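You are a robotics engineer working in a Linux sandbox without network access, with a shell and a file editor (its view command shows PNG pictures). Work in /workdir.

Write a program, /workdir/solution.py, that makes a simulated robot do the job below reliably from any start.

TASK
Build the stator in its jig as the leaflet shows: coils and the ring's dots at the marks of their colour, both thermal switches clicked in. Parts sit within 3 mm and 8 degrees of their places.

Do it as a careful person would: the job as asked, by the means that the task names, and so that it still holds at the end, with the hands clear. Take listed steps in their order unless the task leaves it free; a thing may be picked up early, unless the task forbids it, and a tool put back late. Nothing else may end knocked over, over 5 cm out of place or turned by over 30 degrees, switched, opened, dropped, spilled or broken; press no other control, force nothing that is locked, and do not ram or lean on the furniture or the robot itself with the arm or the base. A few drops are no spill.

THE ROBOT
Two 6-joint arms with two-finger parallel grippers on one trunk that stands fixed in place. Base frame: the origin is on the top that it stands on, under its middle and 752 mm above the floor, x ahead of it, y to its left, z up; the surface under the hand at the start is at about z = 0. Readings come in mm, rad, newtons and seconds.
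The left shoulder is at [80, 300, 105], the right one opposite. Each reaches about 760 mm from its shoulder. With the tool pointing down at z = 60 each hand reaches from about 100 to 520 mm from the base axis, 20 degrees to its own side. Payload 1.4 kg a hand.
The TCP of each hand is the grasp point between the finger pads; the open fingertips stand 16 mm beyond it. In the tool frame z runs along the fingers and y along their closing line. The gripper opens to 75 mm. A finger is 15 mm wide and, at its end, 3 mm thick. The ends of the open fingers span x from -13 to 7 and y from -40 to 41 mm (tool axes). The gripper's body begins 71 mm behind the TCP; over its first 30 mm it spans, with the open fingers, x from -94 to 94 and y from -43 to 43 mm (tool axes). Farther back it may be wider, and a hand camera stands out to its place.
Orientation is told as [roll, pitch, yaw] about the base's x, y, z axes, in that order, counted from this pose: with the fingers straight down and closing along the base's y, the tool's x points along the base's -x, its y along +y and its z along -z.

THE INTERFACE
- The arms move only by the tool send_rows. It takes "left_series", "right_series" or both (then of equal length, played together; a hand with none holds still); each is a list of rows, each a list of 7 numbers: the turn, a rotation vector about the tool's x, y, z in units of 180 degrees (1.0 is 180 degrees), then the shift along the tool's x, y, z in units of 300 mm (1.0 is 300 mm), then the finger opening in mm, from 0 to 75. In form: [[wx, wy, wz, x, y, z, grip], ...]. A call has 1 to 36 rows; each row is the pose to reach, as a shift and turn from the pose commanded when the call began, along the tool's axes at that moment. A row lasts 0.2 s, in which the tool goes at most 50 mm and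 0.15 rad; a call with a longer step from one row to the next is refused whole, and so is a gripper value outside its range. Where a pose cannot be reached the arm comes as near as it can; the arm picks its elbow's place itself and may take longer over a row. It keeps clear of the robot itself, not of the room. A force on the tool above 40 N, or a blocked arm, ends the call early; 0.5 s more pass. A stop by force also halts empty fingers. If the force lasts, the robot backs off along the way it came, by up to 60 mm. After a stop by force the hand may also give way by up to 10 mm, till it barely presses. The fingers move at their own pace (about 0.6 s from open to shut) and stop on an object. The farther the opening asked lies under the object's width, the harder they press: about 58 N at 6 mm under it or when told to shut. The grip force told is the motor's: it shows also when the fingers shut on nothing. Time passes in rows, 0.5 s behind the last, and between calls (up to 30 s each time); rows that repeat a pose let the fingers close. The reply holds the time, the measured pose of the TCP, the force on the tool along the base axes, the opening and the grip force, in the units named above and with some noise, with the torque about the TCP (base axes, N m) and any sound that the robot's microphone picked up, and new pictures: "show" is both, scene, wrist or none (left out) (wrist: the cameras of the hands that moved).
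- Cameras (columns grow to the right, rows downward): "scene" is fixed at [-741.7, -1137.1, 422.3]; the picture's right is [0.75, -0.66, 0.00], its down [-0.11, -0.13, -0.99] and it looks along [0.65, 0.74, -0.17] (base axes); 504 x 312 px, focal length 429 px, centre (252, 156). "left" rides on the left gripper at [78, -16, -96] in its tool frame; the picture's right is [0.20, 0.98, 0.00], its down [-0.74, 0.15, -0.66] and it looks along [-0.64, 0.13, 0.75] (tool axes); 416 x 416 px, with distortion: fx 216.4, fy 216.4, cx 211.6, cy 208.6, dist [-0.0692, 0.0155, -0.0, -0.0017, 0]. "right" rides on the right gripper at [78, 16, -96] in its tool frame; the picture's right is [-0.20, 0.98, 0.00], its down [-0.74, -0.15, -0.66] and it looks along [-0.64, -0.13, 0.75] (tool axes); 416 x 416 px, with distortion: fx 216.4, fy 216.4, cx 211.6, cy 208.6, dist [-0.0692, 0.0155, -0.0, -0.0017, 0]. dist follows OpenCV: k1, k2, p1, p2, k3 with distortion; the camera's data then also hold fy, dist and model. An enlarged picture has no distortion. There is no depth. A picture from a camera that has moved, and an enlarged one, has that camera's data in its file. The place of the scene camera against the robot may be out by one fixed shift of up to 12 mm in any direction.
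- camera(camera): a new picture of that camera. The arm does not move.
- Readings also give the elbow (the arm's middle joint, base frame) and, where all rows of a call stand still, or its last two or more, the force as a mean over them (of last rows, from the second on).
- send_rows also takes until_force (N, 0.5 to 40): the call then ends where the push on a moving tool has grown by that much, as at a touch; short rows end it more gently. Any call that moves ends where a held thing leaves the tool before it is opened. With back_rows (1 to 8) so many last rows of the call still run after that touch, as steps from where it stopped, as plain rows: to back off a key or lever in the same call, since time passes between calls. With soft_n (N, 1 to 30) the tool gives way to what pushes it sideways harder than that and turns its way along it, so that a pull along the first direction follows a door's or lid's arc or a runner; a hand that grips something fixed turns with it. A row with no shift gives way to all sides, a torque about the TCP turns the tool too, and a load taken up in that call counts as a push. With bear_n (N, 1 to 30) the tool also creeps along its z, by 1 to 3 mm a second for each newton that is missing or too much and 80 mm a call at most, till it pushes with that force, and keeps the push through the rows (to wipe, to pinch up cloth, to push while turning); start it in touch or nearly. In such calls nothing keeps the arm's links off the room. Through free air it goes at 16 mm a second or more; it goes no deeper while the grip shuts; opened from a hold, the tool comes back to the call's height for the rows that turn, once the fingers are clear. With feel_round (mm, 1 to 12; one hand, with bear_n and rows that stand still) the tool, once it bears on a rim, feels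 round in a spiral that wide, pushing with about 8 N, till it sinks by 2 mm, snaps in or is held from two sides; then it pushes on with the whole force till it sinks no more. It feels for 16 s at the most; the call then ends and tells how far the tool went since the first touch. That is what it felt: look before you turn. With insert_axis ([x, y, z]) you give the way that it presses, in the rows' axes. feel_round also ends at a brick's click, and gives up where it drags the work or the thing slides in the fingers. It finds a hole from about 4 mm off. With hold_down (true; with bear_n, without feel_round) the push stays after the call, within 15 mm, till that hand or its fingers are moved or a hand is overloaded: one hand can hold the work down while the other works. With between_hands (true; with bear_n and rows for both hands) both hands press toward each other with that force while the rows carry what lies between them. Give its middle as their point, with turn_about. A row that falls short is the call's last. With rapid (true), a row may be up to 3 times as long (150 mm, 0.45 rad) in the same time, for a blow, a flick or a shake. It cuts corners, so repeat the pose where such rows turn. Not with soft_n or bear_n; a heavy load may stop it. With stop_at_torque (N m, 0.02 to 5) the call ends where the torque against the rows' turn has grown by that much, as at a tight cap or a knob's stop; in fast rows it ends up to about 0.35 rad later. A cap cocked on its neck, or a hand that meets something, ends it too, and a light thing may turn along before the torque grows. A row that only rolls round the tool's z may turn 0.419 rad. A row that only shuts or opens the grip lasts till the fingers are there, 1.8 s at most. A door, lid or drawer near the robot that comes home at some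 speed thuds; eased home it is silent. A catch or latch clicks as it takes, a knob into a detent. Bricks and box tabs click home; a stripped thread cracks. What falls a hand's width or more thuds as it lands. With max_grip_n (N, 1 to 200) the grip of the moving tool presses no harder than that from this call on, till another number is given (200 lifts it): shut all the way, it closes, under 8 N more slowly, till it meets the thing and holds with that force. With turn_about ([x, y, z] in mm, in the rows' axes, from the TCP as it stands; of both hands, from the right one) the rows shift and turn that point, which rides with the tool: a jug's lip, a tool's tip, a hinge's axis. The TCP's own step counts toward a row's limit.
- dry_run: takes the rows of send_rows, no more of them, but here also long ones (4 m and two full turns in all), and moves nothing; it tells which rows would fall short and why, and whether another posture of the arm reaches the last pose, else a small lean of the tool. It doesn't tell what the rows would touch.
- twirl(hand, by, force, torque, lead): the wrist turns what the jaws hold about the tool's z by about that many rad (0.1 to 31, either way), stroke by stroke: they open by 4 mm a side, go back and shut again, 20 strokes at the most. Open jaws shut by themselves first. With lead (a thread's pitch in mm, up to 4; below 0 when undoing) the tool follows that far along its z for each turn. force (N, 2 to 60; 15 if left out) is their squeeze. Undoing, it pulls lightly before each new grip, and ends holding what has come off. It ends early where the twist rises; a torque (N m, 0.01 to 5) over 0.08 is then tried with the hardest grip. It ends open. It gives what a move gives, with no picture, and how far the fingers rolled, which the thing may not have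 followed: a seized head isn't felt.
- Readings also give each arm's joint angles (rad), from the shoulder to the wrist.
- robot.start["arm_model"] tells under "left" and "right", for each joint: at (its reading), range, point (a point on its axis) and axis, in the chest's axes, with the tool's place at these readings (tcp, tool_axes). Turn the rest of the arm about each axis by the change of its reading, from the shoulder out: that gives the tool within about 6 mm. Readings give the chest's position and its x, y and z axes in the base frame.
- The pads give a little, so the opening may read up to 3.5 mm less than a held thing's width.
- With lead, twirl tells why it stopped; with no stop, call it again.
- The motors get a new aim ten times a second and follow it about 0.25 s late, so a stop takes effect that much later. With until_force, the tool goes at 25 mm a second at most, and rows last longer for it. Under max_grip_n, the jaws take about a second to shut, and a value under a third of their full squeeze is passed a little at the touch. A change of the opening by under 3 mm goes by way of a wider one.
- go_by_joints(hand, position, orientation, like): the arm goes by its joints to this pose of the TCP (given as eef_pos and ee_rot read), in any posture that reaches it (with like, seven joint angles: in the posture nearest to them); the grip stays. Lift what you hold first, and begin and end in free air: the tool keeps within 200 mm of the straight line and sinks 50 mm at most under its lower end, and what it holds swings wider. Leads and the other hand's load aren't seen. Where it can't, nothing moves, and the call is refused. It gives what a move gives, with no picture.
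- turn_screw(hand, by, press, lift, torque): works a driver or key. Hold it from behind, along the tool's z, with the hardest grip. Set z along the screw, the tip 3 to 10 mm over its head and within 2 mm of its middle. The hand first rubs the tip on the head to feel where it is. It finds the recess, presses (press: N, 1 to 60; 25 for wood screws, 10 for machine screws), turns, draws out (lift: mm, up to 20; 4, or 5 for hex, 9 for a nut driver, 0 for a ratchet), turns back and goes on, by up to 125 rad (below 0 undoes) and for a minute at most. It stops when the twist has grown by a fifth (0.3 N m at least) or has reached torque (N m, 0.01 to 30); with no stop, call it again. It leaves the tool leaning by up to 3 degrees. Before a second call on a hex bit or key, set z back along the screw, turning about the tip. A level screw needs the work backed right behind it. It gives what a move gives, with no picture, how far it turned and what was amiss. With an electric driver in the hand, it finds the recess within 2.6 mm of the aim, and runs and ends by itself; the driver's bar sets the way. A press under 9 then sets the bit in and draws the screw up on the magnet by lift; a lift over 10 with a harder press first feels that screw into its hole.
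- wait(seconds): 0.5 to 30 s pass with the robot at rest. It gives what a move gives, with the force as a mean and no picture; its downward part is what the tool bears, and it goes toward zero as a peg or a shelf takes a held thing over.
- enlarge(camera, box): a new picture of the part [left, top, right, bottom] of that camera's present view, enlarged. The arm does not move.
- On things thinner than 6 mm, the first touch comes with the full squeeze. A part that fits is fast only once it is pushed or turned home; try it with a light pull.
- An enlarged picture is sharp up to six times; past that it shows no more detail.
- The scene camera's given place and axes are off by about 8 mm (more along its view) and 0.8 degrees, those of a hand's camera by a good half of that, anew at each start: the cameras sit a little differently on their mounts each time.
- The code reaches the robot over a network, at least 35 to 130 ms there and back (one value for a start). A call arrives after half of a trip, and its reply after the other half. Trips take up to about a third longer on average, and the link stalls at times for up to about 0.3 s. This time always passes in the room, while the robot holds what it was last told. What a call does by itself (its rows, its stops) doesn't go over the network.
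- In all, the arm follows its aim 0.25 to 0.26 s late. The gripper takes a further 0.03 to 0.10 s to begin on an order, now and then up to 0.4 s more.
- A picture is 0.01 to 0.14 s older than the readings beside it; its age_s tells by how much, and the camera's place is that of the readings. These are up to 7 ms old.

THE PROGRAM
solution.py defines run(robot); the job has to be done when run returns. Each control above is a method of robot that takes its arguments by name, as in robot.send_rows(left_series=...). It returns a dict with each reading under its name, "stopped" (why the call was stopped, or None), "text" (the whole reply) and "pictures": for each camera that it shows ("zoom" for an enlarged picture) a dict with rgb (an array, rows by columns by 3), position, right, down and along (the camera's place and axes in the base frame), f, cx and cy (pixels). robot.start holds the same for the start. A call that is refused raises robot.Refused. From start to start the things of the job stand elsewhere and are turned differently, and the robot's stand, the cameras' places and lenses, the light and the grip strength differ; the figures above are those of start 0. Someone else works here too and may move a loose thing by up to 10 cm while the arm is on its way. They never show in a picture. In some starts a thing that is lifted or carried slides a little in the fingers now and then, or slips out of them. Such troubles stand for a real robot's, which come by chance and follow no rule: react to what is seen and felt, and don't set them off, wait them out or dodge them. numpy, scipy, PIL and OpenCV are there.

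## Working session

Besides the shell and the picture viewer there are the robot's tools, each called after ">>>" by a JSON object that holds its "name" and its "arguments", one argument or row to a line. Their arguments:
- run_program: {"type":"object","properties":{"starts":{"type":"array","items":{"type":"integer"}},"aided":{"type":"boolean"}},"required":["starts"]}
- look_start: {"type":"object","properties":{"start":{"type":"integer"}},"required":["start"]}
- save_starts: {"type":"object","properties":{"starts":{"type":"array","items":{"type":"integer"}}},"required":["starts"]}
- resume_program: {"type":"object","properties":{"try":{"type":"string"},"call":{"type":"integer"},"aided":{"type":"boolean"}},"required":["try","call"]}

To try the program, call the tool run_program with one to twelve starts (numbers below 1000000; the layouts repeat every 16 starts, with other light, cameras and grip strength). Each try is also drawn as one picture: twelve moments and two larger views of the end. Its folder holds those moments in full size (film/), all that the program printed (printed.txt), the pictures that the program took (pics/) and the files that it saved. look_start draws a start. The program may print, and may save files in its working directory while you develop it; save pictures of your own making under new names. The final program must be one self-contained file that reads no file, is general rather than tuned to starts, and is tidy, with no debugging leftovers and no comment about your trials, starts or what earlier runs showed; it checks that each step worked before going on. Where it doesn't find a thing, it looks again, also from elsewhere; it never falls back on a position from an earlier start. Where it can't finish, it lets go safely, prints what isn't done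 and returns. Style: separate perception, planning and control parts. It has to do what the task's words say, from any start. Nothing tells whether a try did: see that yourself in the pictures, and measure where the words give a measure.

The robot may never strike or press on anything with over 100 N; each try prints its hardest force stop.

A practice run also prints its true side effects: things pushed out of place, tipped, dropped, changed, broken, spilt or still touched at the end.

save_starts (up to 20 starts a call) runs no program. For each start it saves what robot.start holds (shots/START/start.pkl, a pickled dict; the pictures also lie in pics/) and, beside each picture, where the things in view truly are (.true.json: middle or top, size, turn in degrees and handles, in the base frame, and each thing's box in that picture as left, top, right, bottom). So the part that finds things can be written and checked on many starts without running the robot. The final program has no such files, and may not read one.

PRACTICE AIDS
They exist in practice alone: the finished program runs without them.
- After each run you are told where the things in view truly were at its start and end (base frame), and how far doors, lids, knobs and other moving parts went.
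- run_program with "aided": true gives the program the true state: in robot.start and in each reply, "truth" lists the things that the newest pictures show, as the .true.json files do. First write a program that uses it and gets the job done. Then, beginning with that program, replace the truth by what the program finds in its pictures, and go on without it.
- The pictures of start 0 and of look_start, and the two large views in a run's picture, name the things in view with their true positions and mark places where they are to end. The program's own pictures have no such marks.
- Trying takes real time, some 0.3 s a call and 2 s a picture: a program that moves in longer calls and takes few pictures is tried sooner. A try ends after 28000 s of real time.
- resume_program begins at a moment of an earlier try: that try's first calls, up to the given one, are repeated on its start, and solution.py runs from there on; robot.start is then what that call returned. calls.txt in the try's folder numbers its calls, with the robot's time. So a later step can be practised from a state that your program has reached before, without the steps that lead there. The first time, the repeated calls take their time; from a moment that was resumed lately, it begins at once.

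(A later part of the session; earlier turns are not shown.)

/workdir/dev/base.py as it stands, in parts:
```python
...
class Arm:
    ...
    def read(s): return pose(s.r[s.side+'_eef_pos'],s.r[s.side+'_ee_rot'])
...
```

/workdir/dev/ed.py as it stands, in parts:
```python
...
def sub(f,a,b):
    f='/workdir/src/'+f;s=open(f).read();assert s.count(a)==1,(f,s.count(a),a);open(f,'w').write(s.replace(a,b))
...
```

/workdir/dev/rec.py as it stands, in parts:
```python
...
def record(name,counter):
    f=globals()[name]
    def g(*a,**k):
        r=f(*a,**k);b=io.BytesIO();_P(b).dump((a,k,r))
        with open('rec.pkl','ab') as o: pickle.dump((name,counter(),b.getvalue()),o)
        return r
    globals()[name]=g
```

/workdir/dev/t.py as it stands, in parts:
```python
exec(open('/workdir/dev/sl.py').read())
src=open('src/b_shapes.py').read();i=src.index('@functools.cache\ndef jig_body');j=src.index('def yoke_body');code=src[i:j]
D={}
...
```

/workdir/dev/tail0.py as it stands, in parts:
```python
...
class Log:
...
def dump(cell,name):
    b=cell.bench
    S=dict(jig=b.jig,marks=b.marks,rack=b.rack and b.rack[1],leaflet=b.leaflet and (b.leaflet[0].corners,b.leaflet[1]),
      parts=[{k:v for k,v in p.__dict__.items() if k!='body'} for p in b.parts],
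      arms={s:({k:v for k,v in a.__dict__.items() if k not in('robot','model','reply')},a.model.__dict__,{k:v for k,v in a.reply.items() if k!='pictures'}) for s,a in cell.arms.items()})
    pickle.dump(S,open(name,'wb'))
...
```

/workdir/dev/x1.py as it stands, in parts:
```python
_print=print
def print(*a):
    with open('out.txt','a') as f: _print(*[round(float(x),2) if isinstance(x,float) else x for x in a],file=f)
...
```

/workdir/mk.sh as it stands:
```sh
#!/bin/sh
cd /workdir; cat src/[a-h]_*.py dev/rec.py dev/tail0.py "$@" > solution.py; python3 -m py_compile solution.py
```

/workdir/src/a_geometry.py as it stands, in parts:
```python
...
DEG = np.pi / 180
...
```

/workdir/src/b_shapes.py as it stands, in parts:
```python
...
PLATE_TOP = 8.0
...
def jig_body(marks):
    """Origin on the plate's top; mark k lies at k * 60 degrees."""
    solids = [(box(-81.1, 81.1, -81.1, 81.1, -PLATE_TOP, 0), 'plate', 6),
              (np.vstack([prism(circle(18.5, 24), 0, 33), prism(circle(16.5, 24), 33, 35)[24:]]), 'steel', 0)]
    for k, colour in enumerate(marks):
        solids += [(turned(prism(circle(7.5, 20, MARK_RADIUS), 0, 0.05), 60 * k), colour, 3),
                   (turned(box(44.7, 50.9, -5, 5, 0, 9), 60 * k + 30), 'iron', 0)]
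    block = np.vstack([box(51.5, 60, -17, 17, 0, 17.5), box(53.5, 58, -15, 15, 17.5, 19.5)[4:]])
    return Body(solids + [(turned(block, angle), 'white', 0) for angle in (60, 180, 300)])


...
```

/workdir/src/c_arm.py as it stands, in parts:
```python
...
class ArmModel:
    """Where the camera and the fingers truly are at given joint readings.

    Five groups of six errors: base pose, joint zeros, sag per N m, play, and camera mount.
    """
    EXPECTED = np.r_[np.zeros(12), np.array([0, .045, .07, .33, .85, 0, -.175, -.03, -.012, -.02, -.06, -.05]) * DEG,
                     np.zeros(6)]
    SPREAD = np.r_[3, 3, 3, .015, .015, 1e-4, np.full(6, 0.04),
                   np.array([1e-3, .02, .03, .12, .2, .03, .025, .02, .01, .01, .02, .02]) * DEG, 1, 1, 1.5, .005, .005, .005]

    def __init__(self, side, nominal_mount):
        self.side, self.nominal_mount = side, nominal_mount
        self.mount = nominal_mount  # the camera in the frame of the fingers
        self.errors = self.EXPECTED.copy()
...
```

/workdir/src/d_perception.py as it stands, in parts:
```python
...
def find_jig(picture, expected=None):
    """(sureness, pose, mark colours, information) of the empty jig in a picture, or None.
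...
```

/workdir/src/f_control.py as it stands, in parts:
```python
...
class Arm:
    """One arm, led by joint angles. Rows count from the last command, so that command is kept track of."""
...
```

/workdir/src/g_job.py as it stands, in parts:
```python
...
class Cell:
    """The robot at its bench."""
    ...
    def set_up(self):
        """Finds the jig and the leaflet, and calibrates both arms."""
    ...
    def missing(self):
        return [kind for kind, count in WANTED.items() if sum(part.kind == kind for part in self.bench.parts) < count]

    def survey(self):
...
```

```bash
cd /workdir && cat src/e_planning.py src/f_control.py src/g_job.py dev/tail0.py dev/rec.py dev/x1.py dev/sl.py dev/ed.py
```

```text
# ======================================================================================
# Planning
# ======================================================================================

JOINT_MARGIN = 0.035
PAD = np.array([1.0, 0.0, FINGERTIP - 6])  # the point between the pads that a grip is built round


class Part:
    """A loose thing, or one that is seated in the jig."""

    def __init__(self, kind, body, pose):
        self.kind, self.body, self.pose, self.seated = kind, body, pose, False

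    @property
    def centre(self):
        return apply(self.pose, self.body.centre)


class Bench:
    """What is known to stand on the bench."""

    def __init__(self):
        self.jig = self.marks = self.rack = self.leaflet = None
        self.parts = []

    def fixed(self):
        jig = None if self.jig is None else (jig_body(self.marks), self.jig)
        return [entry for entry in (jig, self.rack) if entry]

    def low_things(self, without=None):
        return self.fixed() + [(part.body, part.pose) for part in self.parts if part is not without]

    def tall_things(self):
        return [(MAST, np.eye(4))] + [self.leaflet] * bool(self.leaflet)

    def obstacles(self, without=None):
        return self.low_things(without) + self.tall_things()

    def ceiling(self, without=None):
        """The height above which hand and load pass over all but the tall things."""
        return max([66.0] + [highest([entry]) for entry in self.low_things(without)]) + 12

    def loose(self, kind):
        return [part for part in self.parts if part.kind == kind and not part.seated]


def reach(model, tool, lean=0.0, about=np.zeros(3)):
    """Joints for a tool pose, leaning outward about a point of the tool if need be; None if there are none."""
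    across = np.cross(unit((tool[:3, 3] - shoulder(model.side)) * (1, 1, 0)), Z)
    for angle in np.arange(0, lean + 1e-6, 2 * DEG):
        joints = model.joints(turn(across, angle, apply(tool, about)) @ tool)
        if room(joints) > JOINT_MARGIN:
            return joints
    return None


def looking_at(model, point, distance, bearing, slope, roll=0.0):
    """The tool pose whose camera sees a point in the clear upper part of its picture."""
    rotation = spin(Z, bearing) @ spin(Y, -slope) @ spin(Z, roll) @ DOWN
    camera = frame(rotation) @ model.mount
    return frame(rotation, point - apply(camera, distance * unit(np.array([0, -0.36, 1]))))


def bearing_to(side, point):
    return np.arctan2(*(point - shoulder(side))[1::-1])


def is_roomy(model, bench, joints, margin=8.0):
    """Whether the open hand stands above the low things and clear of the tall ones."""
    if room(joints) < JOINT_MARGIN:
        return False
    hand = hand_bulk(model.tool(joints), 75)
    return lowest(hand) > bench.ceiling() + margin - 12 and gap(hand, bench.tall_things(), margin + 10) >= margin + 10


def overlook(model, bearing, radius, roll=0.0):
    """Joints from which the camera looks over the bench."""
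    position = shoulder(model.side) * (1, 1, 0) + spin(Z, bearing) @ (radius, 0, 150)
    return reach(model, frame(spin(Z, bearing + roll) @ DOWN, position), 30 * DEG)


def calibration_poses(model, bench, count):
    """Joints with the jig in view that tell the most about the arm's errors, in a short round."""
    random, centre, options = np.random.default_rng(0), bench.jig[:3, 3], []
    for _ in range(1500):
        tool = looking_at(model, centre, random.uniform(200, 380), bearing_to(model.side, centre) + random.uniform(-1.5, 1.5),
                          random.uniform(-0.2, 0.6), random.uniform(-1.6, 1.6))
        joints = model.joints(shift(*random.uniform(-20, 20, 2)) @ tool)
        if len(options) < 120 and room(joints) > 0.08 and is_roomy(model, bench, joints, 35):
            eye = unit(model.camera(joints)[:3, 3] - centre)
            if eye[2] > 0.6:
                slope = model.sensitivity(joints, 0.0, centre) * model.SPREAD
                options.append((joints, slope / np.array([.3, .3, .3, .0015, .0015, .0015])[:, None]))
    information, chosen = np.eye(len(model.SPREAD)), []
    while options and len(chosen) < count:
        gains = [np.linalg.slogdet(information + slope.T @ slope)[1] for _, slope in options]
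        joints, slope = options.pop(int(np.argmax(gains)))
        information += slope.T @ slope
        chosen.append(joints)
    return chosen[:1] + sorted(chosen[1:], key=lambda joints: joints[5])


def route(model, bench, start, goal, opening, load=None):
    """Joint waypoints from start to goal that pass over the low things and round the tall ones, or None.

    load: the held part and its pose in the tool's frame.
    """
    def bulk(joints):
        tool = model.tool(joints)
        return hand_bulk(tool, opening) + ([(load[0].body, tool @ load[1])] if load else [])

    def raised(joints, extra=0.0):
        steps = [joints]
        for _ in range(12):
            missing = ceiling + extra - lowest(bulk(steps[-1]))
            if missing < 1:
                return steps
            tool = shift(z=min(missing + 1, 25)) @ model.tool(steps[-1])
            inward = unit((shoulder(model.side) - tool[:3, 3]) * (1, 1, 0))
            options = (reach(model, shift(*pull * inward) @ tool, 20 * DEG, PAD) for pull in (0, 4, 10, 20))
            steps.append(next((joints for joints in options if joints is not None), steps[-1]))
        return steps

    def is_free(a, b):
        for joints in np.linspace(a, b, int(abs(b - a).max() / 0.06) + 3)[1:-1]:
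            scene = bulk(joints)
            if lowest(scene) < ceiling - 6 or gap(scene, bench.tall_things(), 4) < 4:
                return False
        return True

    ceiling = bench.ceiling(load[0] if load else None)
    for extra, radius in ((0, None), (25, None), (25, 200), (25, 130), (70, 130)):
        up, down = raised(start, extra), raised(goal, extra)[::-1]
        middle = []
        for joints in (up[-1], down[0]) if radius else ():
            tucked = overlook(model, -SIDES[model.side] * joints[0], radius)
            middle += [] if tucked is None else raised(tucked, extra)[-1:]
        over = [up[-1]] + middle + [down[0]]
        if all(is_free(a, b) for a, b in zip(over, over[1:])):
            return up[1:] + middle + down
    return None


# ======================================================================================
# Control
# ======================================================================================

FRICTION = np.array([0.3, 0.5, 0.45, 0.4, 0.4, 0.35]) * DEG  # how far a moving joint trails its command
SHAKE = np.array([0.4, 0.65, -0.65, 0.45, 0.5, -0.48]) * DEG


class Failure(Exception):
    """A step did not work."""


class Arm:
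    """One arm, led by joint angles. Rows count from the last command, so that command is kept track of."""

    def __init__(self, robot, side):
        self.robot, self.side, self.reply = robot, side, robot.start
        self.opening, self.balance, self.droop = 75.0, np.ones(3), np.zeros(6)
        self.lens = robot.start['pictures'][side]
        self.model = ArmModel(side, inverse(self._tool_reading()) @ camera_reading(self.lens))
        self.command = self.joints
        self.anchor()

    def _tool_reading(self):
        rotation = Rotation.from_euler('xyz', self.reply[self.side + '_ee_rot']).as_matrix()
        return frame(rotation @ DOWN, self.reply[self.side + '_eef_pos'])

    def _joints_at(self, tool):
        joints = backward(self.side, tool)
        return np.delete(self.reply[self.side + '_joint angles'], 2) if joints is None else joints

    @property
    def joints(self):
        return self._joints_at(self._tool_reading())

    @property
    def tool(self):
        return self.model.tool(self.joints, self.command - self.joints - self.droop)

    @property
    def width(self):
        return self.reply[self.side + '_width']

    def anchor(self):
        """Commands the pose that the arm stands in, so that the command is known again."""
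        self.command = np.clip(self.joints + self.droop, JOINT_LOW + 0.01, JOINT_HIGH - 0.01)
        tool = forward(self.side, self.command)
        self.reply = self.robot.go_by_joints(
            hand=self.side, position=tool[:3, 3].tolist(), like=np.insert(self.command, 2, 0).tolist(),
            orientation=Rotation.from_matrix(tool[:3, :3] @ DOWN).as_euler('xyz').tolist())

    def play(self, commands, opening=None, **options):
        """Sends one row for each joint command; steps that are too long for a row are split."""
        self.opening = self.opening if opening is None else float(np.clip(opening, 0, 75))
        path, last = [], self.command
        for goal in np.clip(commands, JOINT_LOW + 0.004, JOINT_HIGH - 0.004):
            for count in itertools.count(1):
                steps = np.linspace(last, goal, count + 1)
                tools = [forward(self.side, joints) for joints in steps]
                if all(np.linalg.norm(a[:3, 3] - b[:3, 3]) < 42 and angle_between(a, b) < 0.135 for a, b in zip(tools, tools[1:])):
                    break
            path += zip(steps[1:], tools[1:])
            last = goal
        for first in range(0, len(path), 36):
            origin = inverse(forward(self.side, self.command))
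            twists = [to_twist(origin @ tool) for _, tool in path[first:first + 36]]
            rows = [[*(twist[3:] / np.pi).tolist(), *(twist[:3] / 300).tolist(), self.opening] for twist in twists]
            self.reply = self.robot.send_rows(**{self.side + '_series': rows}, **options)
            self.command = path[first + len(rows) - 1][0]
            if self.reply['stopped']:
                raise Failure(self.reply['stopped'])

    def shaken(self, joints, strength=2.0, count=8):
        """Commands that swing round a goal and die away: friction then holds the joints close to it."""
        sizes = np.linspace(strength, 0.7, count) * (-1) ** np.arange(count)
        return [joints + self.droop + SHAKE * size for size in np.repeat(sizes, 2)] + [joints + self.droop]

    def go(self, waypoints, opening=None, shake=False):
        """Passes through joint waypoints and ends near the last one."""
        goal = waypoints[-1]
        approach = goal - ([self.joints] + list(waypoints))[-2]
        ending = self.shaken(goal) if shake else [goal + self.droop + FRICTION * np.tanh(approach / (0.2 * DEG))] * 2
        self.play([joints + self.droop for joints in waypoints[:-1]] + ending, opening)
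        if shake:
            self.droop += 0.5 * (goal - self.joints)

    def look(self, point=None, size=None):
        """A picture of the whole view, or an enlarged one of a patch of that size (mm) round a point."""
        if point is None:
            return self._picture(self.robot.camera(camera=self.side)['pictures'][self.side])
        lens = Picture(self.lens, self.tool @ self.model.mount, 1)
        half = np.clip(size / 2 * lens.scale(point), 35, lens.size.min() / 2)
        middle = np.clip(lens.project(point), half, lens.size - half)
        box_ = [int(edge) for edge in np.r_[middle - half, middle + half]]
        return self._picture(self.robot.enlarge(camera=self.side, box=box_)['pictures']['zoom'])

    def _picture(self, data):
        joints = self._joints_at(camera_reading(data) @ inverse(self.model.nominal_mount))
        lead = self.command - joints - self.droop
        picture = Picture(data, self.model.camera(joints, lead), self.balance)
        picture.data, picture.joints, picture.lead = data, joints, lead
        picture.hand = hand_scene(picture.pose @ inverse(self.model.mount), self.width)
        return picture


# ======================================================================================
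# The job
# ======================================================================================

WANTED = {'yoke': 1, 'red': 2, 'yellow': 2, 'blue': 2, 'wedge': 6, 'ring': 1, 'switch': 2}
SYMMETRY = {'yoke': 6, 'wedge': 2, 'ring': 2, 'switch': 2}


def standing_poses(kind):
    period = 360 / SYMMETRY.get(kind, 1)
    return [turn(Z, angle * DEG) for angle in np.arange(0, period, 7.5 if kind == 'yoke' else 12)]


class Cell:
    """The robot at its bench."""

    def __init__(self, robot):
        self.arms = {side: Arm(robot, side) for side in SIDES}
        self.bench = Bench()
        self.dismissed = []

    def body_of(self, kind):
        return {'yoke': YOKE, 'wedge': WEDGE, 'switch': SWITCH, 'ring': ring_body(self.bench.marks), **COILS}[kind]

    def travel(self, arm, goal, opening=None, load=None, shake=False):
        waypoints = route(arm.model, self.bench, arm.joints, goal, max(opening or 0, arm.width), load)
        if waypoints is None:
            raise Failure('no free way')
        arm.go(waypoints, opening, shake)

    def park(self, arm):
        self.travel(arm, overlook(arm.model, SIDES[arm.side] * -5 * DEG, 170))

    def set_up(self):
        """Finds the jig and the leaflet, and calibrates both arms."""
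        sweeps = []
        for arm in self.arms.values():
            shots = []
            for bearing, opening in ((20, 75), (-15, 40), (-50, 75), (-32, 20), (-5, 60)):
                arm.go([overlook(arm.model, SIDES[arm.side] * bearing * DEG, 170)], opening)
                shots.append((arm.look(), arm.width))
            arm.balance = white_balance([picture.data for picture, _ in shots])
            for picture, _ in shots:
                picture.rgb *= arm.balance
            mount, share = fit_mount(shots, arm.model.mount)
            print(arm.side, 'mount', share, to_twist(mount @ inverse(arm.model.mount)))
            arm.model.mount = mount
            sweeps += [(arm, picture, width) for picture, width in shots]

        def reposed():
            for arm, picture, width in sweeps:
                picture.pose = arm.model.camera(picture.joints, picture.lead)
                picture.eye = picture.pose[:3, 3]
                picture.hand = hand_scene(picture.pose @ inverse(arm.model.mount), width)
            return [picture for _, picture, _ in sweeps]

        bench, sightings = self.bench, []
        found = [find_jig(picture, picture.hand) for picture in reposed()]
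        print([f and (round(f[0], 2), f[1][:3, 3], heading(f[1]) / DEG, f[2][:3]) for f in found])
        _, pose, bench.marks, _ = max(filter(None, found), key=lambda entry: entry[0])
        bench.jig = shift(pose[0, 3], pose[1, 3], PLATE_TOP) @ turn(Z, heading(pose))
        bench.leaflet = find_leaflet(reposed())
        models = {side: arm.model for side, arm in self.arms.items()}

        def sight(arm, picture):
            found = find_jig(picture, picture.hand, (bench.jig, bench.marks))
            if found:
                sightings.append((arm.side, picture.joints, picture.lead, inverse(picture.pose) @ found[1], found[3]))
            print(found and (round(found[0], 2), to_twist(inverse(bench.jig) @ found[1]) * (1, 1, 1, 57, 57, 57)))
            if found:
                bench.jig = calibrate(models, sightings, bench.jig)

        for arm, picture, _ in sweeps:
            reposed()
            sight(arm, picture)
        for arm in self.arms.values():
            for joints in calibration_poses(arm.model, bench, 10):
                self.travel(arm, joints, 75)
                sight(arm, arm.look(bench.jig[:3, 3], 230))
            self.park(arm)
        bench.leaflet = find_leaflet(reposed())

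    def take_stock(self, arm):
        """Identifies what shows in the arm's view and is not known yet."""
        bench, picture = self.bench, arm.look()
        hints = [(kind, point, None) for kind, point in colour_patches(picture)] + list(dark_outlines(picture, picture.hand))
        for kind, point, angle in hints:
            known = cast(bench.obstacles() + picture.hand, picture.eye, unit(point - picture.eye)[None])[3][0] >= 0
            if known or any(apart(point, part.centre) < 25 for part in bench.parts):
                continue
            if kind == 'rack':
                if bench.rack is None:
                    bodies = [(RACK, np.eye(4))] + [(WEDGE, slot) for slot in RACK_SLOTS]
                    close = arm.look(point, 300)
                    poses = [turn(Z, angle + k * 2.5 * DEG) for k in range(-3, 4)]
                    pose, sureness = locate(close, bodies, poses, point, 25, close.hand + bench.low_things())
                    print(kind, point, pose[:3, 3], heading(pose) / DEG, round(sureness, 2))
                    if sureness > 0.5:
                        bench.rack = RACK, pose
                        bench.parts += [Part('wedge', WEDGE, pose @ slot) for slot in RACK_SLOTS]
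            elif sum(part.kind == kind for part in bench.parts) < WANTED[kind]:
                body = self.body_of(kind)
                close = arm.look(point, 2 * body.radius + 50)
                pose, sureness = locate(close, [(body, np.eye(4))], standing_poses(kind), point, 25, close.hand + bench.low_things())
                print(kind, point, pose[:3, 3], round(heading(pose) / DEG), round(sureness, 2))
                if sureness > 0.55:
                    bench.parts.append(Part(kind, body, pose))

    def missing(self):
        return [kind for kind, count in WANTED.items() if sum(part.kind == kind for part in self.bench.parts) < count]

    def survey(self):
        rounds = [[(-5, 170), (35, 170), (35, 330), (0, 330), (-35, 330), (-45, 170), (-80, 170)],
                  [(75, 170), (120, 150), (-120, 130), (-160, 130), (-65, 300), (-20, 430), (15, 430)]]
        for stations in rounds:
            for arm in self.arms.values():
                for bearing, radius in stations:
                    joints = overlook(arm.model, SIDES[arm.side] * bearing * DEG, radius)
                    if self.missing() and is_roomy(arm.model, self.bench, joints):
                        self.travel(arm, joints, 75)
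                        self.take_stock(arm)
                self.park(arm)


import pickle, time, os, sys
np.set_printoptions(precision=2,suppress=True,linewidth=200)
class Log:
    def __init__(s,robot): s.r=robot; s.start=robot.start; s.log=[]; s.Refused=robot.Refused; s.n=0
    def __getattr__(s,n):
        def f(**k):
            s.n+=1; r=getattr(s.r,n)(**k); s.log.append((n,k,{a:b for a,b in r.items() if a!='pictures'})); return r
        return f
_fit=fit_edges;DBG=[]
def overlay(picture,scene,count,text=''):
    im=np.clip(picture.rgb[...,::-1]*1.2,0,255).astype(np.uint8).copy()
    if count:
        for u in visible_edges(picture,scene,count)[1]: cv2.circle(im,tuple((u*16).round().astype(int).tolist()),11,(0,255,0),-1,cv2.LINE_AA,4)
    cv2.putText(im,text,(3,14),0,0.5,(0,255,255),1)
    return im
def dump(cell,name):
    b=cell.bench
    S=dict(jig=b.jig,marks=b.marks,rack=b.rack and b.rack[1],leaflet=b.leaflet and (b.leaflet[0].corners,b.leaflet[1]),
      parts=[{k:v for k,v in p.__dict__.items() if k!='body'} for p in b.parts],
      arms={s:({k:v for k,v in a.__dict__.items() if k not in('robot','model','reply')},a.model.__dict__,{k:v for k,v in a.reply.items() if k!='pictures'}) for s,a in cell.arms.items()})
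    pickle.dump(S,open(name,'wb'))
def restore(robot,name):
    S=pickle.load(open(name,'rb'));cell=Cell.__new__(Cell);b=cell.bench=Bench();cell.arms={};cell.dismissed=[]
    b.jig,b.marks=S['jig'],S['marks'];b.rack=None if S['rack'] is None else (RACK,S['rack'])
    b.leaflet=S['leaflet'] and (Body([(S['leaflet'][0],'white',0)]),S['leaflet'][1])
    for d in S['parts']:
        p=Part(d['kind'],cell.body_of(d['kind']),d['pose']);p.__dict__.update(d);b.parts.append(p)
    for s,(d,m,r) in S['arms'].items():
        a=cell.arms[s]=Arm.__new__(Arm);a.__dict__.update(d);a.robot=robot;a.reply=r;a.model=ArmModel.__new__(ArmModel);a.model.__dict__.update(m)
    return cell
import pickle,io
def _names():
    d={'YOKE':YOKE,'WEDGE':WEDGE,'SWITCH':SWITCH,'RACK':RACK,'PALM':PALM,'WRIST':WRIST,'MAST':MAST,'FINGERS[1]':FINGERS[1],'FINGERS[-1]':FINGERS[-1]}
    d.update({'COILS[%r]'%c:COILS[c] for c in COLOURS})
    for p in itertools.permutations(COLOURS): d['jig_body(%r)'%(p*2,)]=jig_body(p*2);d['ring_body(%r)'%(p*2,)]=ring_body(p*2)
    return {id(b):n for n,b in d.items()}
_N={}
class _P(pickle.Pickler):
    def persistent_id(s,o):
        if isinstance(o,Body):
            if not _N: _N.update(_names())
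            return ('B',_N.get(id(o)) or 'Body([(np.array(%r),"white",0)])'%o.corners.tolist())
        if isinstance(o,Picture):
            d=dict(o.__dict__);raw=d['data']['rgb'];d['bal']=d.pop('rgb').mean((0,1))/raw.mean((0,1))
            d['data']=dict(d['data'],rgb=cv2.imencode('.png',raw)[1]);return ('P',d)
        if isinstance(o,Part): return ('T',dict(o.__dict__))
class _U(pickle.Unpickler):
    def persistent_load(s,p):
        if p[0]=='B': return eval(p[1])
        if p[0]=='T': o=Part.__new__(Part);o.__dict__.update(p[1]);return o
        d=p[1];d['data']['rgb']=cv2.imdecode(d['data']['rgb'],1);o=Picture(d['data'],d['pose'],d['bal']);o.__dict__.update(d);return o
def records(path,name=None):
    f=open(path+'/rec.pkl','rb')
    while True:
        try: h=pickle.load(f)
        except EOFError: return
        if name is None or h[0]==name: yield h[:2]+tuple(_U(io.BytesIO(h[2])).load())
def record(name,counter):
    f=globals()[name]
    def g(*a,**k):
        r=f(*a,**k);b=io.BytesIO();_P(b).dump((a,k,r))
        with open('rec.pkl','ab') as o: pickle.dump((name,counter(),b.getvalue()),o)
        return r
    globals()[name]=g
_print=print
def print(*a):
    with open('out.txt','a') as f: _print(*[round(float(x),2) if isinstance(x,float) else x for x in a],file=f)
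def run(robot):
    robot=Log(robot);t=time.process_time()
    for n in ('locate','find_jig','find_leaflet','fit_mount','colour_patches','calibrate'):
        if n!='calibrate': record(n,lambda:robot.n)
    cell=Cell(robot);cell.set_up();print('setup',robot.n,time.process_time()-t)
    for a in cell.arms.values(): print(a.model.errors.reshape(5,6)*np.array([[1,1,1,57,57,57],[57]*6,[57]*6,[57]*6,[1,1,1,57,57,57]]))
    print(cell.bench.leaflet and (cell.bench.leaflet[1][:3,3],heading(cell.bench.leaflet[1])/DEG,cell.bench.leaflet[0].corners[:2,1]))
    cell.survey();print('survey',robot.n,time.process_time()-t,cell.missing())
    dump(cell,'state%d.pkl'%robot.n)
    _print(cell.missing(),robot.n,time.process_time()-t)
import glob,pickle,sys,time,json,os
for _f in sorted(glob.glob('/workdir/src/[a-h]_*.py')): exec(compile(open(_f).read(),_f,'exec'))
sys.path.insert(0,'/workdir/dev')
from mont import mont
np.set_printoptions(precision=2,suppress=True,linewidth=200)
def overlay(picture,scene,count,scale=1,text='',gain=1.2):
    im=cv2.resize(np.clip(picture.rgb[...,::-1]*gain,0,255).astype(np.uint8),None,fx=scale,fy=scale,interpolation=cv2.INTER_CUBIC)
    if count:
        for u in visible_edges(picture,scene,count)[1]: cv2.circle(im,tuple((((u+0.5)*scale-0.5)*16).round().astype(int).tolist()),11,(0,255,0),-1,cv2.LINE_AA,4)
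    cv2.putText(im,text,(3,14),0,0.5,(0,255,255),1)
    return im
def reading(r,s): return frame(Rotation.from_euler('xyz',r[s+'_ee_rot']).as_matrix()@DOWN,r[s+'_eef_pos'])
exec(open('/workdir/dev/rec.py').read())
def ov(picture,scene,count,text,crop=1):
    im=np.clip(picture.rgb[...,::-1]*1.25,0,255).astype(np.uint8).copy()
    P,u,n,s,f=visible_edges(picture,scene,count);sc=picture.scale(P.mean(0));off,g=seek_edges(picture,u,n,s,f,max(1.5,0.6*sc));ok=(g>2.5)&(abs(off)<3*np.hypot(.3,.07*sc))
    c=u.mean(0);h=max(60,int(abs(u-c).max()*1.15));k=400/(2*h)
    im=cv2.warpAffine(im,np.array([[k,0,200-k*c[0]],[0,k,200-k*c[1]]]),(400,400),flags=cv2.INTER_CUBIC)
    for p,o in zip((u-c)*k+200,ok): cv2.circle(im,tuple((p*16).round().astype(int).tolist()),14,(0,255,0) if o else (255,0,255),-1,cv2.LINE_AA,4)
    cv2.putText(im,text,(3,14),0,0.5,(0,255,255),1);return im
import re
def sub(f,a,b):
    f='/workdir/src/'+f;s=open(f).read();assert s.count(a)==1,(f,s.count(a),a);open(f,'w').write(s.replace(a,b))
def redef(f,name,text,indent=''):
    """replace a def/class (at that indent) by text"""
    f='/workdir/src/'+f;s=open(f).read()
    m=re.search(r'^%s(def|class) %s\b.*\n(?:(?:%s[ ].*)?\n)*'%(indent,name,indent),s,re.M);assert m,name
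    old=m.group(0);tail='\n'*(len(old)-len(old.rstrip('\n')))
    open(f,'w').write(s[:m.start()]+(text.strip('\n')+tail if text else '')+s[m.end():])
def add(f,text):
    f='/workdir/src/'+f;s=open(f).read();open(f,'w').write(s.rstrip('\n')+'\n\n'+('' if text.lstrip('\n').startswith(' ') else '\n')+text.strip('\n')+'\n\n\n')
```

```bash
cd /workdir; ls runs | tail -20; ls runs/012_start0; cat runs/012_start0/out.txt | tail -50
```

```text
002_start0
003_start14
004_start0
005_start0
005_start16
005_start32
006_start0
007_start0
008_start0
008_start5
009_start0
009_start5
010_start0
011_start0
012_start0
012_start1
012_start14
012_start4
calls.txt
film
film.png
out.txt
pics
printed.txt
rec.pkl
solution.py
state143.pkl
(np.float64(0.61), array([ 0.04, -0.42, -0.34,  0.11, -0.02,  0.06]))
(np.float64(0.69), array([ 1.15,  0.78,  0.98,  0.28, -0.22,  0.1 ]))
(np.float64(0.68), array([-1.  ,  2.29,  0.65,  0.16, -0.09, -0.21]))
(np.float64(0.69), array([-0.16, -0.67,  0.03, -0.03,  0.01,  0.  ]))
(np.float64(0.66), array([ 2.56, -1.44,  3.09,  0.22, -0.38, -0.07]))
(np.float64(0.69), array([ 1.46, -1.5 , -0.74,  0.24,  0.07,  0.01]))
(np.float64(0.68), array([ 0.21,  1.45,  0.97,  0.11, -0.05,  0.24]))
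None
(np.float64(0.68), array([-0.05, -0.27, -0.37,  0.12, -0.08,  0.04]))
(np.float64(0.65), array([0.54, 0.25, 0.6 , 0.12, 0.06, 0.07]))
(np.float64(0.65), array([-0.23, -0.66,  0.46, -0.04,  0.05, -0.05]))
(np.float64(0.69), array([-0.18, -0.03,  0.65, -0.01, -0.04, -0.08]))
(np.float64(0.73), array([-0.63,  1.5 ,  1.38,  0.21, -0.38,  0.08]))
(np.float64(0.66), array([ 0.23, -0.13,  0.51, -0.  , -0.2 ,  0.03]))
setup 64 19.22
[[-0.78  1.89 -0.78  0.01 -0.62 -0.  ]
 [ 1.83 -0.16  0.03 -3.23 -0.84  1.24]
 [ 0.    0.04  0.04  0.2   0.99  0.  ]
 [-0.15 -0.02 -0.01 -0.02 -0.04 -0.04]
 [-0.45  1.15  0.38 -0.1  -0.05  0.01]]
[[ 0.71 -1.89 -2.23 -0.15 -1.39 -0.  ]
 [-2.74  0.16  0.36  1.48 -2.49 -0.24]
 [ 0.    0.06  0.08  0.39  0.81  0.  ]
 [-0.16 -0.   -0.02 -0.02 -0.04 -0.07]
 [-0.03 -0.09  1.09 -0.15  0.09  0.08]]
(array([513.26, -95.13,   0.  ]), np.float64(-10.5), array([-137.7 ,  290.48]))
red [416.61 324.64  42.  ] [406.88 322.96  -1.58] -33 0.63
yellow [290.95 252.87  42.  ] [285.76 253.95   0.76] -3 0.65
blue [203.25 246.07  42.  ] [217.03 238.18  -1.47] 136 0.48
blue [219.8  236.62  42.  ] [217.2  238.19  -1.78] 136 0.47
blue [348.55 312.12  42.  ] [342.6  310.84  -1.54] 77 0.62
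switch [211.77 228.6   17.  ] [214.33 228.31  -0.35] 166 0.18
yoke [415.56 186.19  15.  ] [419.11 184.27  -0.68] 24 0.48
blue [212.5  261.64  42.  ] [218.11 237.82  -0.82] 136 0.28
yellow [424.86 408.38  42.  ] [417.51 409.72   1.16] 75 0.7
yoke [422.51 185.44  15.  ] [419.34 183.75  -0.1 ] 24 0.66
switch [ 282.47 -171.57   17.  ] [ 281.83 -170.91    0.54] 89 0.65
switch [737.25 360.84  17.  ] [716.88 347.7   -0.59] 163 0.28
blue [220.8  239.06  42.  ] [216.41 238.58   1.17] 135 0.54
switch [212.06 231.8   17.  ] [216.69 232.15   0.45] -178 0.36
switch [179.8   90.15  17.  ] [175.31  89.15  -3.04] 18 0.41
ring [ 181.43 -123.66   14.  ] [ 185.97 -116.39   -0.34] 58 0.69
switch [ 284.83 -291.42   17.  ] [ 286.69 -291.54   -3.73] 43 0.82
rack [ 393.61 -227.43   15.  ] [ 394.61 -231.61   -0.49] 177.95 0.48
rack [ 383.24 -231.19   15.  ] [ 395.95 -231.11    0.05] -1.88 0.43
rack [ 385.22 -236.65   15.  ] [ 393.68 -231.19   -0.33] -2.15 0.46
rack [ 385.46 -232.15   15.  ] [ 394.14 -232.01   -1.  ] -2.09 0.76
red [181.18  96.95  42.  ] [179.89  82.73  -0.04] 33 0.53
red [185.22  73.6   42.  ] [179.08  80.36  -0.91] 34 0.61
survey 143 56.04 ['blue']
```

View /workdir/start0/pics/000_scene.png

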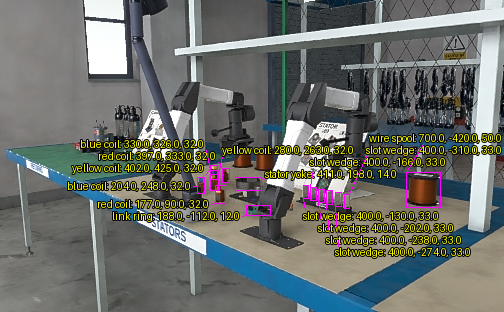

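```bash
cd /workdir && ls runs/012_start0/pics | wc -l; ls runs/012_start0/pics | grep png | head -100 | tr '\n' ' '; cat mont.py; cat shots/0/pics/*left*.true.json | head -80; ls pics
```

```text
164
000_left.png 000_right.png 000_scene.png 004_left.png 007_left.png 009_left.png 011_left.png 014_left.png 016_right.png 019_right.png 021_right.png 023_right.png 026_right.png 029_zoom.png 032_zoom.png 034_zoom.png 036_zoom.png 039_zoom.png 041_zoom.png 043_zoom.png 046_zoom.png 048_zoom.png 050_zoom.png 055_zoom.png 058_zoom.png 060_zoom.png 063_zoom.png 065_zoom.png 068_zoom.png 070_zoom.png 073_zoom.png 075_zoom.png 077_zoom.png 081_left.png 082_zoom.png 083_zoom.png 084_zoom.png 085_zoom.png 087_zoom.png 088_zoom.png 089_zoom.png 091_left.png 092_zoom.png 095_left.png 096_zoom.png 099_left.png 100_zoom.png 102_left.png 103_zoom.png 104_zoom.png 107_left.png 108_zoom.png 109_zoom.png 110_zoom.png 113_right.png 114_zoom.png 116_zoom.png 117_zoom.png 119_right.png 120_zoom.png 122_right.png 125_right.png 126_zoom.png 128_right.png 129_zoom.png 131_right.png 132_zoom.png 136_left.png 139_left.png 142_left.png 143_zoom.png 145_left.png 148_left.png 150_left.png 152_left.png 156_right.png 158_right.png 161_right.png 163_right.png 165_right.png 168_right.png 170_right.png import sys,cv2,numpy as np
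def mont(files,out,cols=3,scale=1.0,label=True):
    ims=[cv2.imread(f) if isinstance(f,str) else f for f in files]
    ims=[cv2.resize(i,None,fx=scale,fy=scale,interpolation=cv2.INTER_CUBIC if scale>1 else cv2.INTER_AREA) for i in ims]
    H=max(i.shape[0] for i in ims);W=max(i.shape[1] for i in ims)
    rows=(len(ims)+cols-1)//cols
    M=np.zeros((rows*H,cols*W,3),np.uint8)
    for k,i in enumerate(ims):
        y,x=(k//cols)*H,(k%cols)*W
        M[y:y+i.shape[0],x:x+i.shape[1]]=i
        if label and isinstance(files[k],str): cv2.putText(M,files[k].split('/')[-1][:-4],(x+3,y+14),0,0.45,(0,255,255),1)
    cv2.imwrite(out,M)
if __name__=='__main__':
    mont(sys.argv[3:],'pics/m.png',int(sys.argv[1]),float(sys.argv[2]))
{"time_s": 0.0, "things": [{"name": "stator yoke", "centre": [411.0, 198.0, 14.0], "size": [102.0, 110.0, 28.0], "yaw": -94.0, "tilt": 0, "foot_top_z": [0.0, 28.0], "box": [34, 47, 168, 177]}, {"name": "red coil", "centre": [177.0, 90.0, 32.0], "size": [26.0, 39.0, 63.0], "yaw": 35.0, "tilt": 0, "foot_top_z": [0.0, 63.0]}, {"name": "slot wedge", "centre": [400.0, -130.0, 33.0], "size": [24.0, 5.0, 58.0], "yaw": 0.0, "tilt": 0, "foot_top_z": [4.0, 62.0]}, {"name": "yellow coil", "centre": [402.0, 425.0, 32.0], "size": [26.0, 39.0, 63.0], "yaw": 76.0, "tilt": 0, "foot_top_z": [0.0, 63.0], "box": [313, 146, 362, 194]}, {"name": "slot wedge", "centre": [400.0, -166.0, 33.0], "size": [24.0, 5.0, 58.0], "yaw": 0.0, "tilt": 0, "foot_top_z": [4.0, 62.0]}, {"name": "blue coil", "centre": [204.0, 248.0, 32.0], "size": [26.0, 39.0, 63.0], "yaw": 138.0, "tilt": 0, "foot_top_z": [0.0, 63.0]}, {"name": "slot wedge", "centre": [400.0, -202.0, 33.0], "size": [24.0, 5.0, 58.0], "yaw": 0.0, "tilt": 0, "foot_top_z": [4.0, 62.0]}, {"name": "red coil", "centre": [397.0, 333.0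, 32.0], "size": [26.0, 39.0, 63.0], "yaw": -31.0, "tilt": 0, "foot_top_z": [0.0, 63.0], "box": [231, 119, 273, 169]}, {"name": "slot wedge", "centre": [400.0, -238.0, 33.0], "size": [24.0, 5.0, 58.0], "yaw": 0.0, "tilt": 0, "foot_top_z": [4.0, 62.0]}, {"name": "yellow coil", "centre": [280.0, 263.0, 32.0], "size": [26.0, 39.0, 63.0], "yaw": -1.0, "tilt": 0, "foot_top_z": [0.0, 63.0]}, {"name": "slot wedge", "centre": [400.0, -274.0, 33.0], "size": [24.0, 5.0, 58.0], "yaw": 0.0, "tilt": 0, "foot_top_z": [4.0, 62.0]}, {"name": "blue coil", "centre": [330.0, 326.0, 32.0], "size": [26.0, 39.0, 63.0], "yaw": 78.0, "tilt": 0, "foot_top_z": [0.0, 63.0], "box": [248, 33, 303, 92]}, {"name": "slot wedge", "centre": [400.0, -310.0, 33.0], "size": [24.0, 5.0, 58.0], "yaw": 0.0, "tilt": 0, "foot_top_z": [4.0, 62.0]}, {"name": "link ring", "centre": [188.0, -112.0, 12.0], "size": [82.0, 82.0, 24.0], "yaw": -120.0, "tilt": 0, "foot_top_z": [0.0, 24.0]}, {"name": "thermal switch", "centre": [293.0, -284.0, 12.0], "size": [16.0, 8.0, 24.0], "yaw": 45.0, "tilt": 0, "foot_top_z": [0.0, 24.0]}, {"name": "wire spool", "centre": [700.0, -420.0, 50.0], "size": [108.0, 108.0, 100.0], "yaw": -82.0, "tilt": 0, "foot_top_z": [0.0, 100.0]}]}m.png
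m2.png
```

View /workdir/runs/012_start0/film.png

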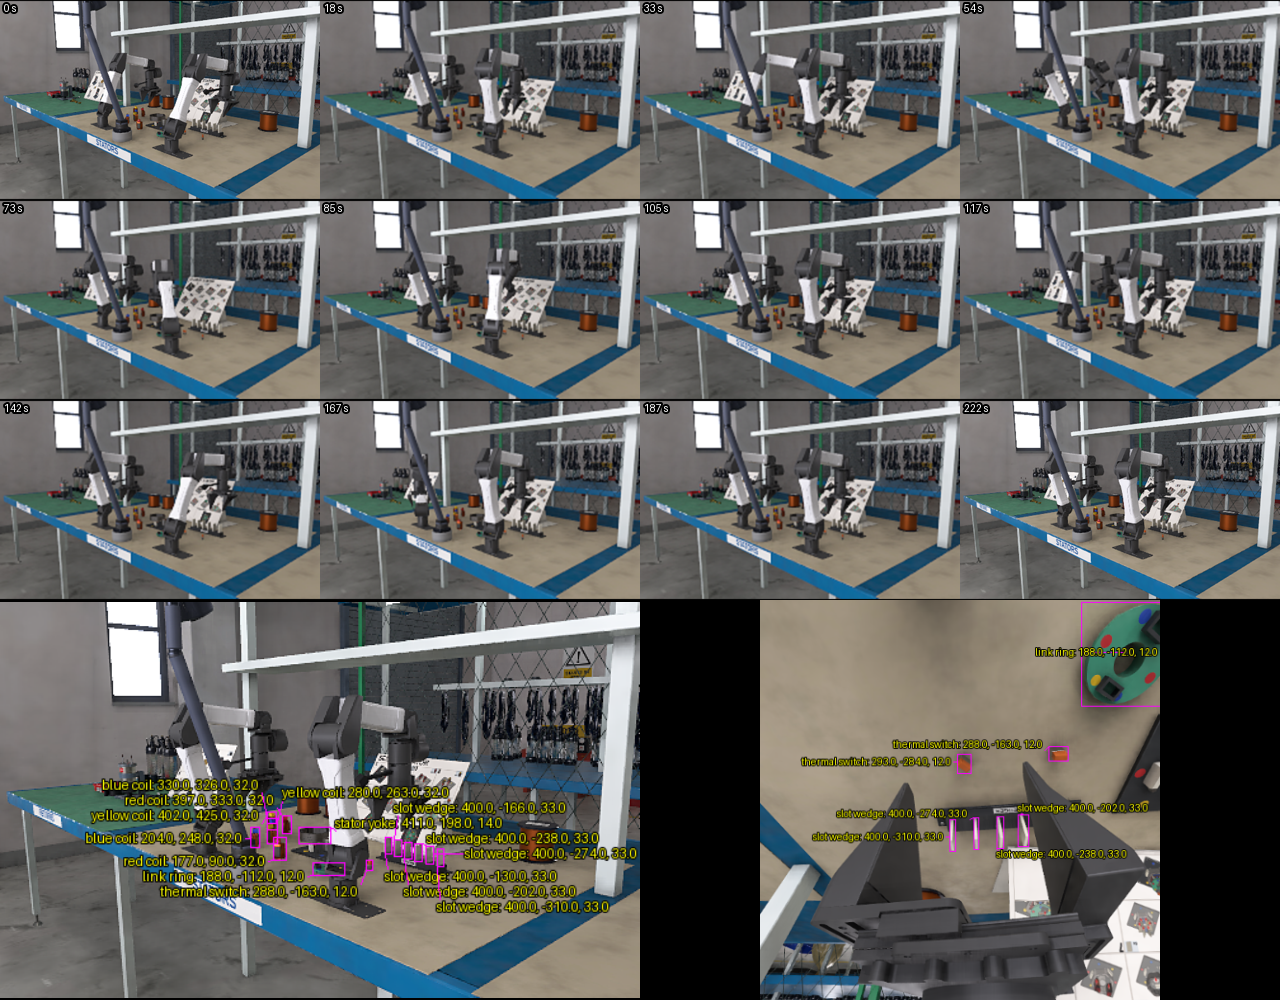

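```bash
cd /workdir && cat > /tmp/e.py <<'EOF'
exec(open('/workdir/dev/ed.py').read())
sub('b_shapes.py',"-PLATE_TOP, 0), 'plate', 6)","-PLATE_TOP, 0), 'plate', 0)")
sub('g_job.py',"find_jig(picture, picture.hand) for","find_jig(picture) for")
sub('g_job.py',"find_jig(picture, picture.hand, (bench.jig","find_jig(picture, (bench.jig")
sub('c_arm.py',"EXPECTED = np.r_[np.zeros(12), np.array","EXPECTED = np.r_[0, 0, 0, 0, -0.9 * DEG, np.zeros(7), np.array")
sub('g_job.py',"if sureness > 0.55:","if sureness > 0.47:")
EOF
python3 /tmp/e.py
cat > dev/x2.py <<'EOF'
def run(robot):
    robot=Log(robot);t=time.process_time()
    H=[];_play=Arm.play
    def play(s,*a,**k):
        _play(s,*a,**k);H.append((s.side,s.command,s.joints,s.reply[s.side+'_contact_force'],s.reply[s.side+'_wrist_torque']))
    Arm.play=play
    for n in ('locate',): record(n,lambda:robot.n)
    cell=Cell(robot);cell.set_up();print('setup',robot.n,time.process_time()-t)
    cell.survey();print('survey',robot.n,time.process_time()-t,cell.missing())
    dump(cell,'state%d.pkl'%robot.n);pickle.dump(H,open('H.pkl','wb'))
    _print(cell.missing(),robot.n,time.process_time()-t)
EOF
./mk.sh dev/x2.py
```

```text
(no output)
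```

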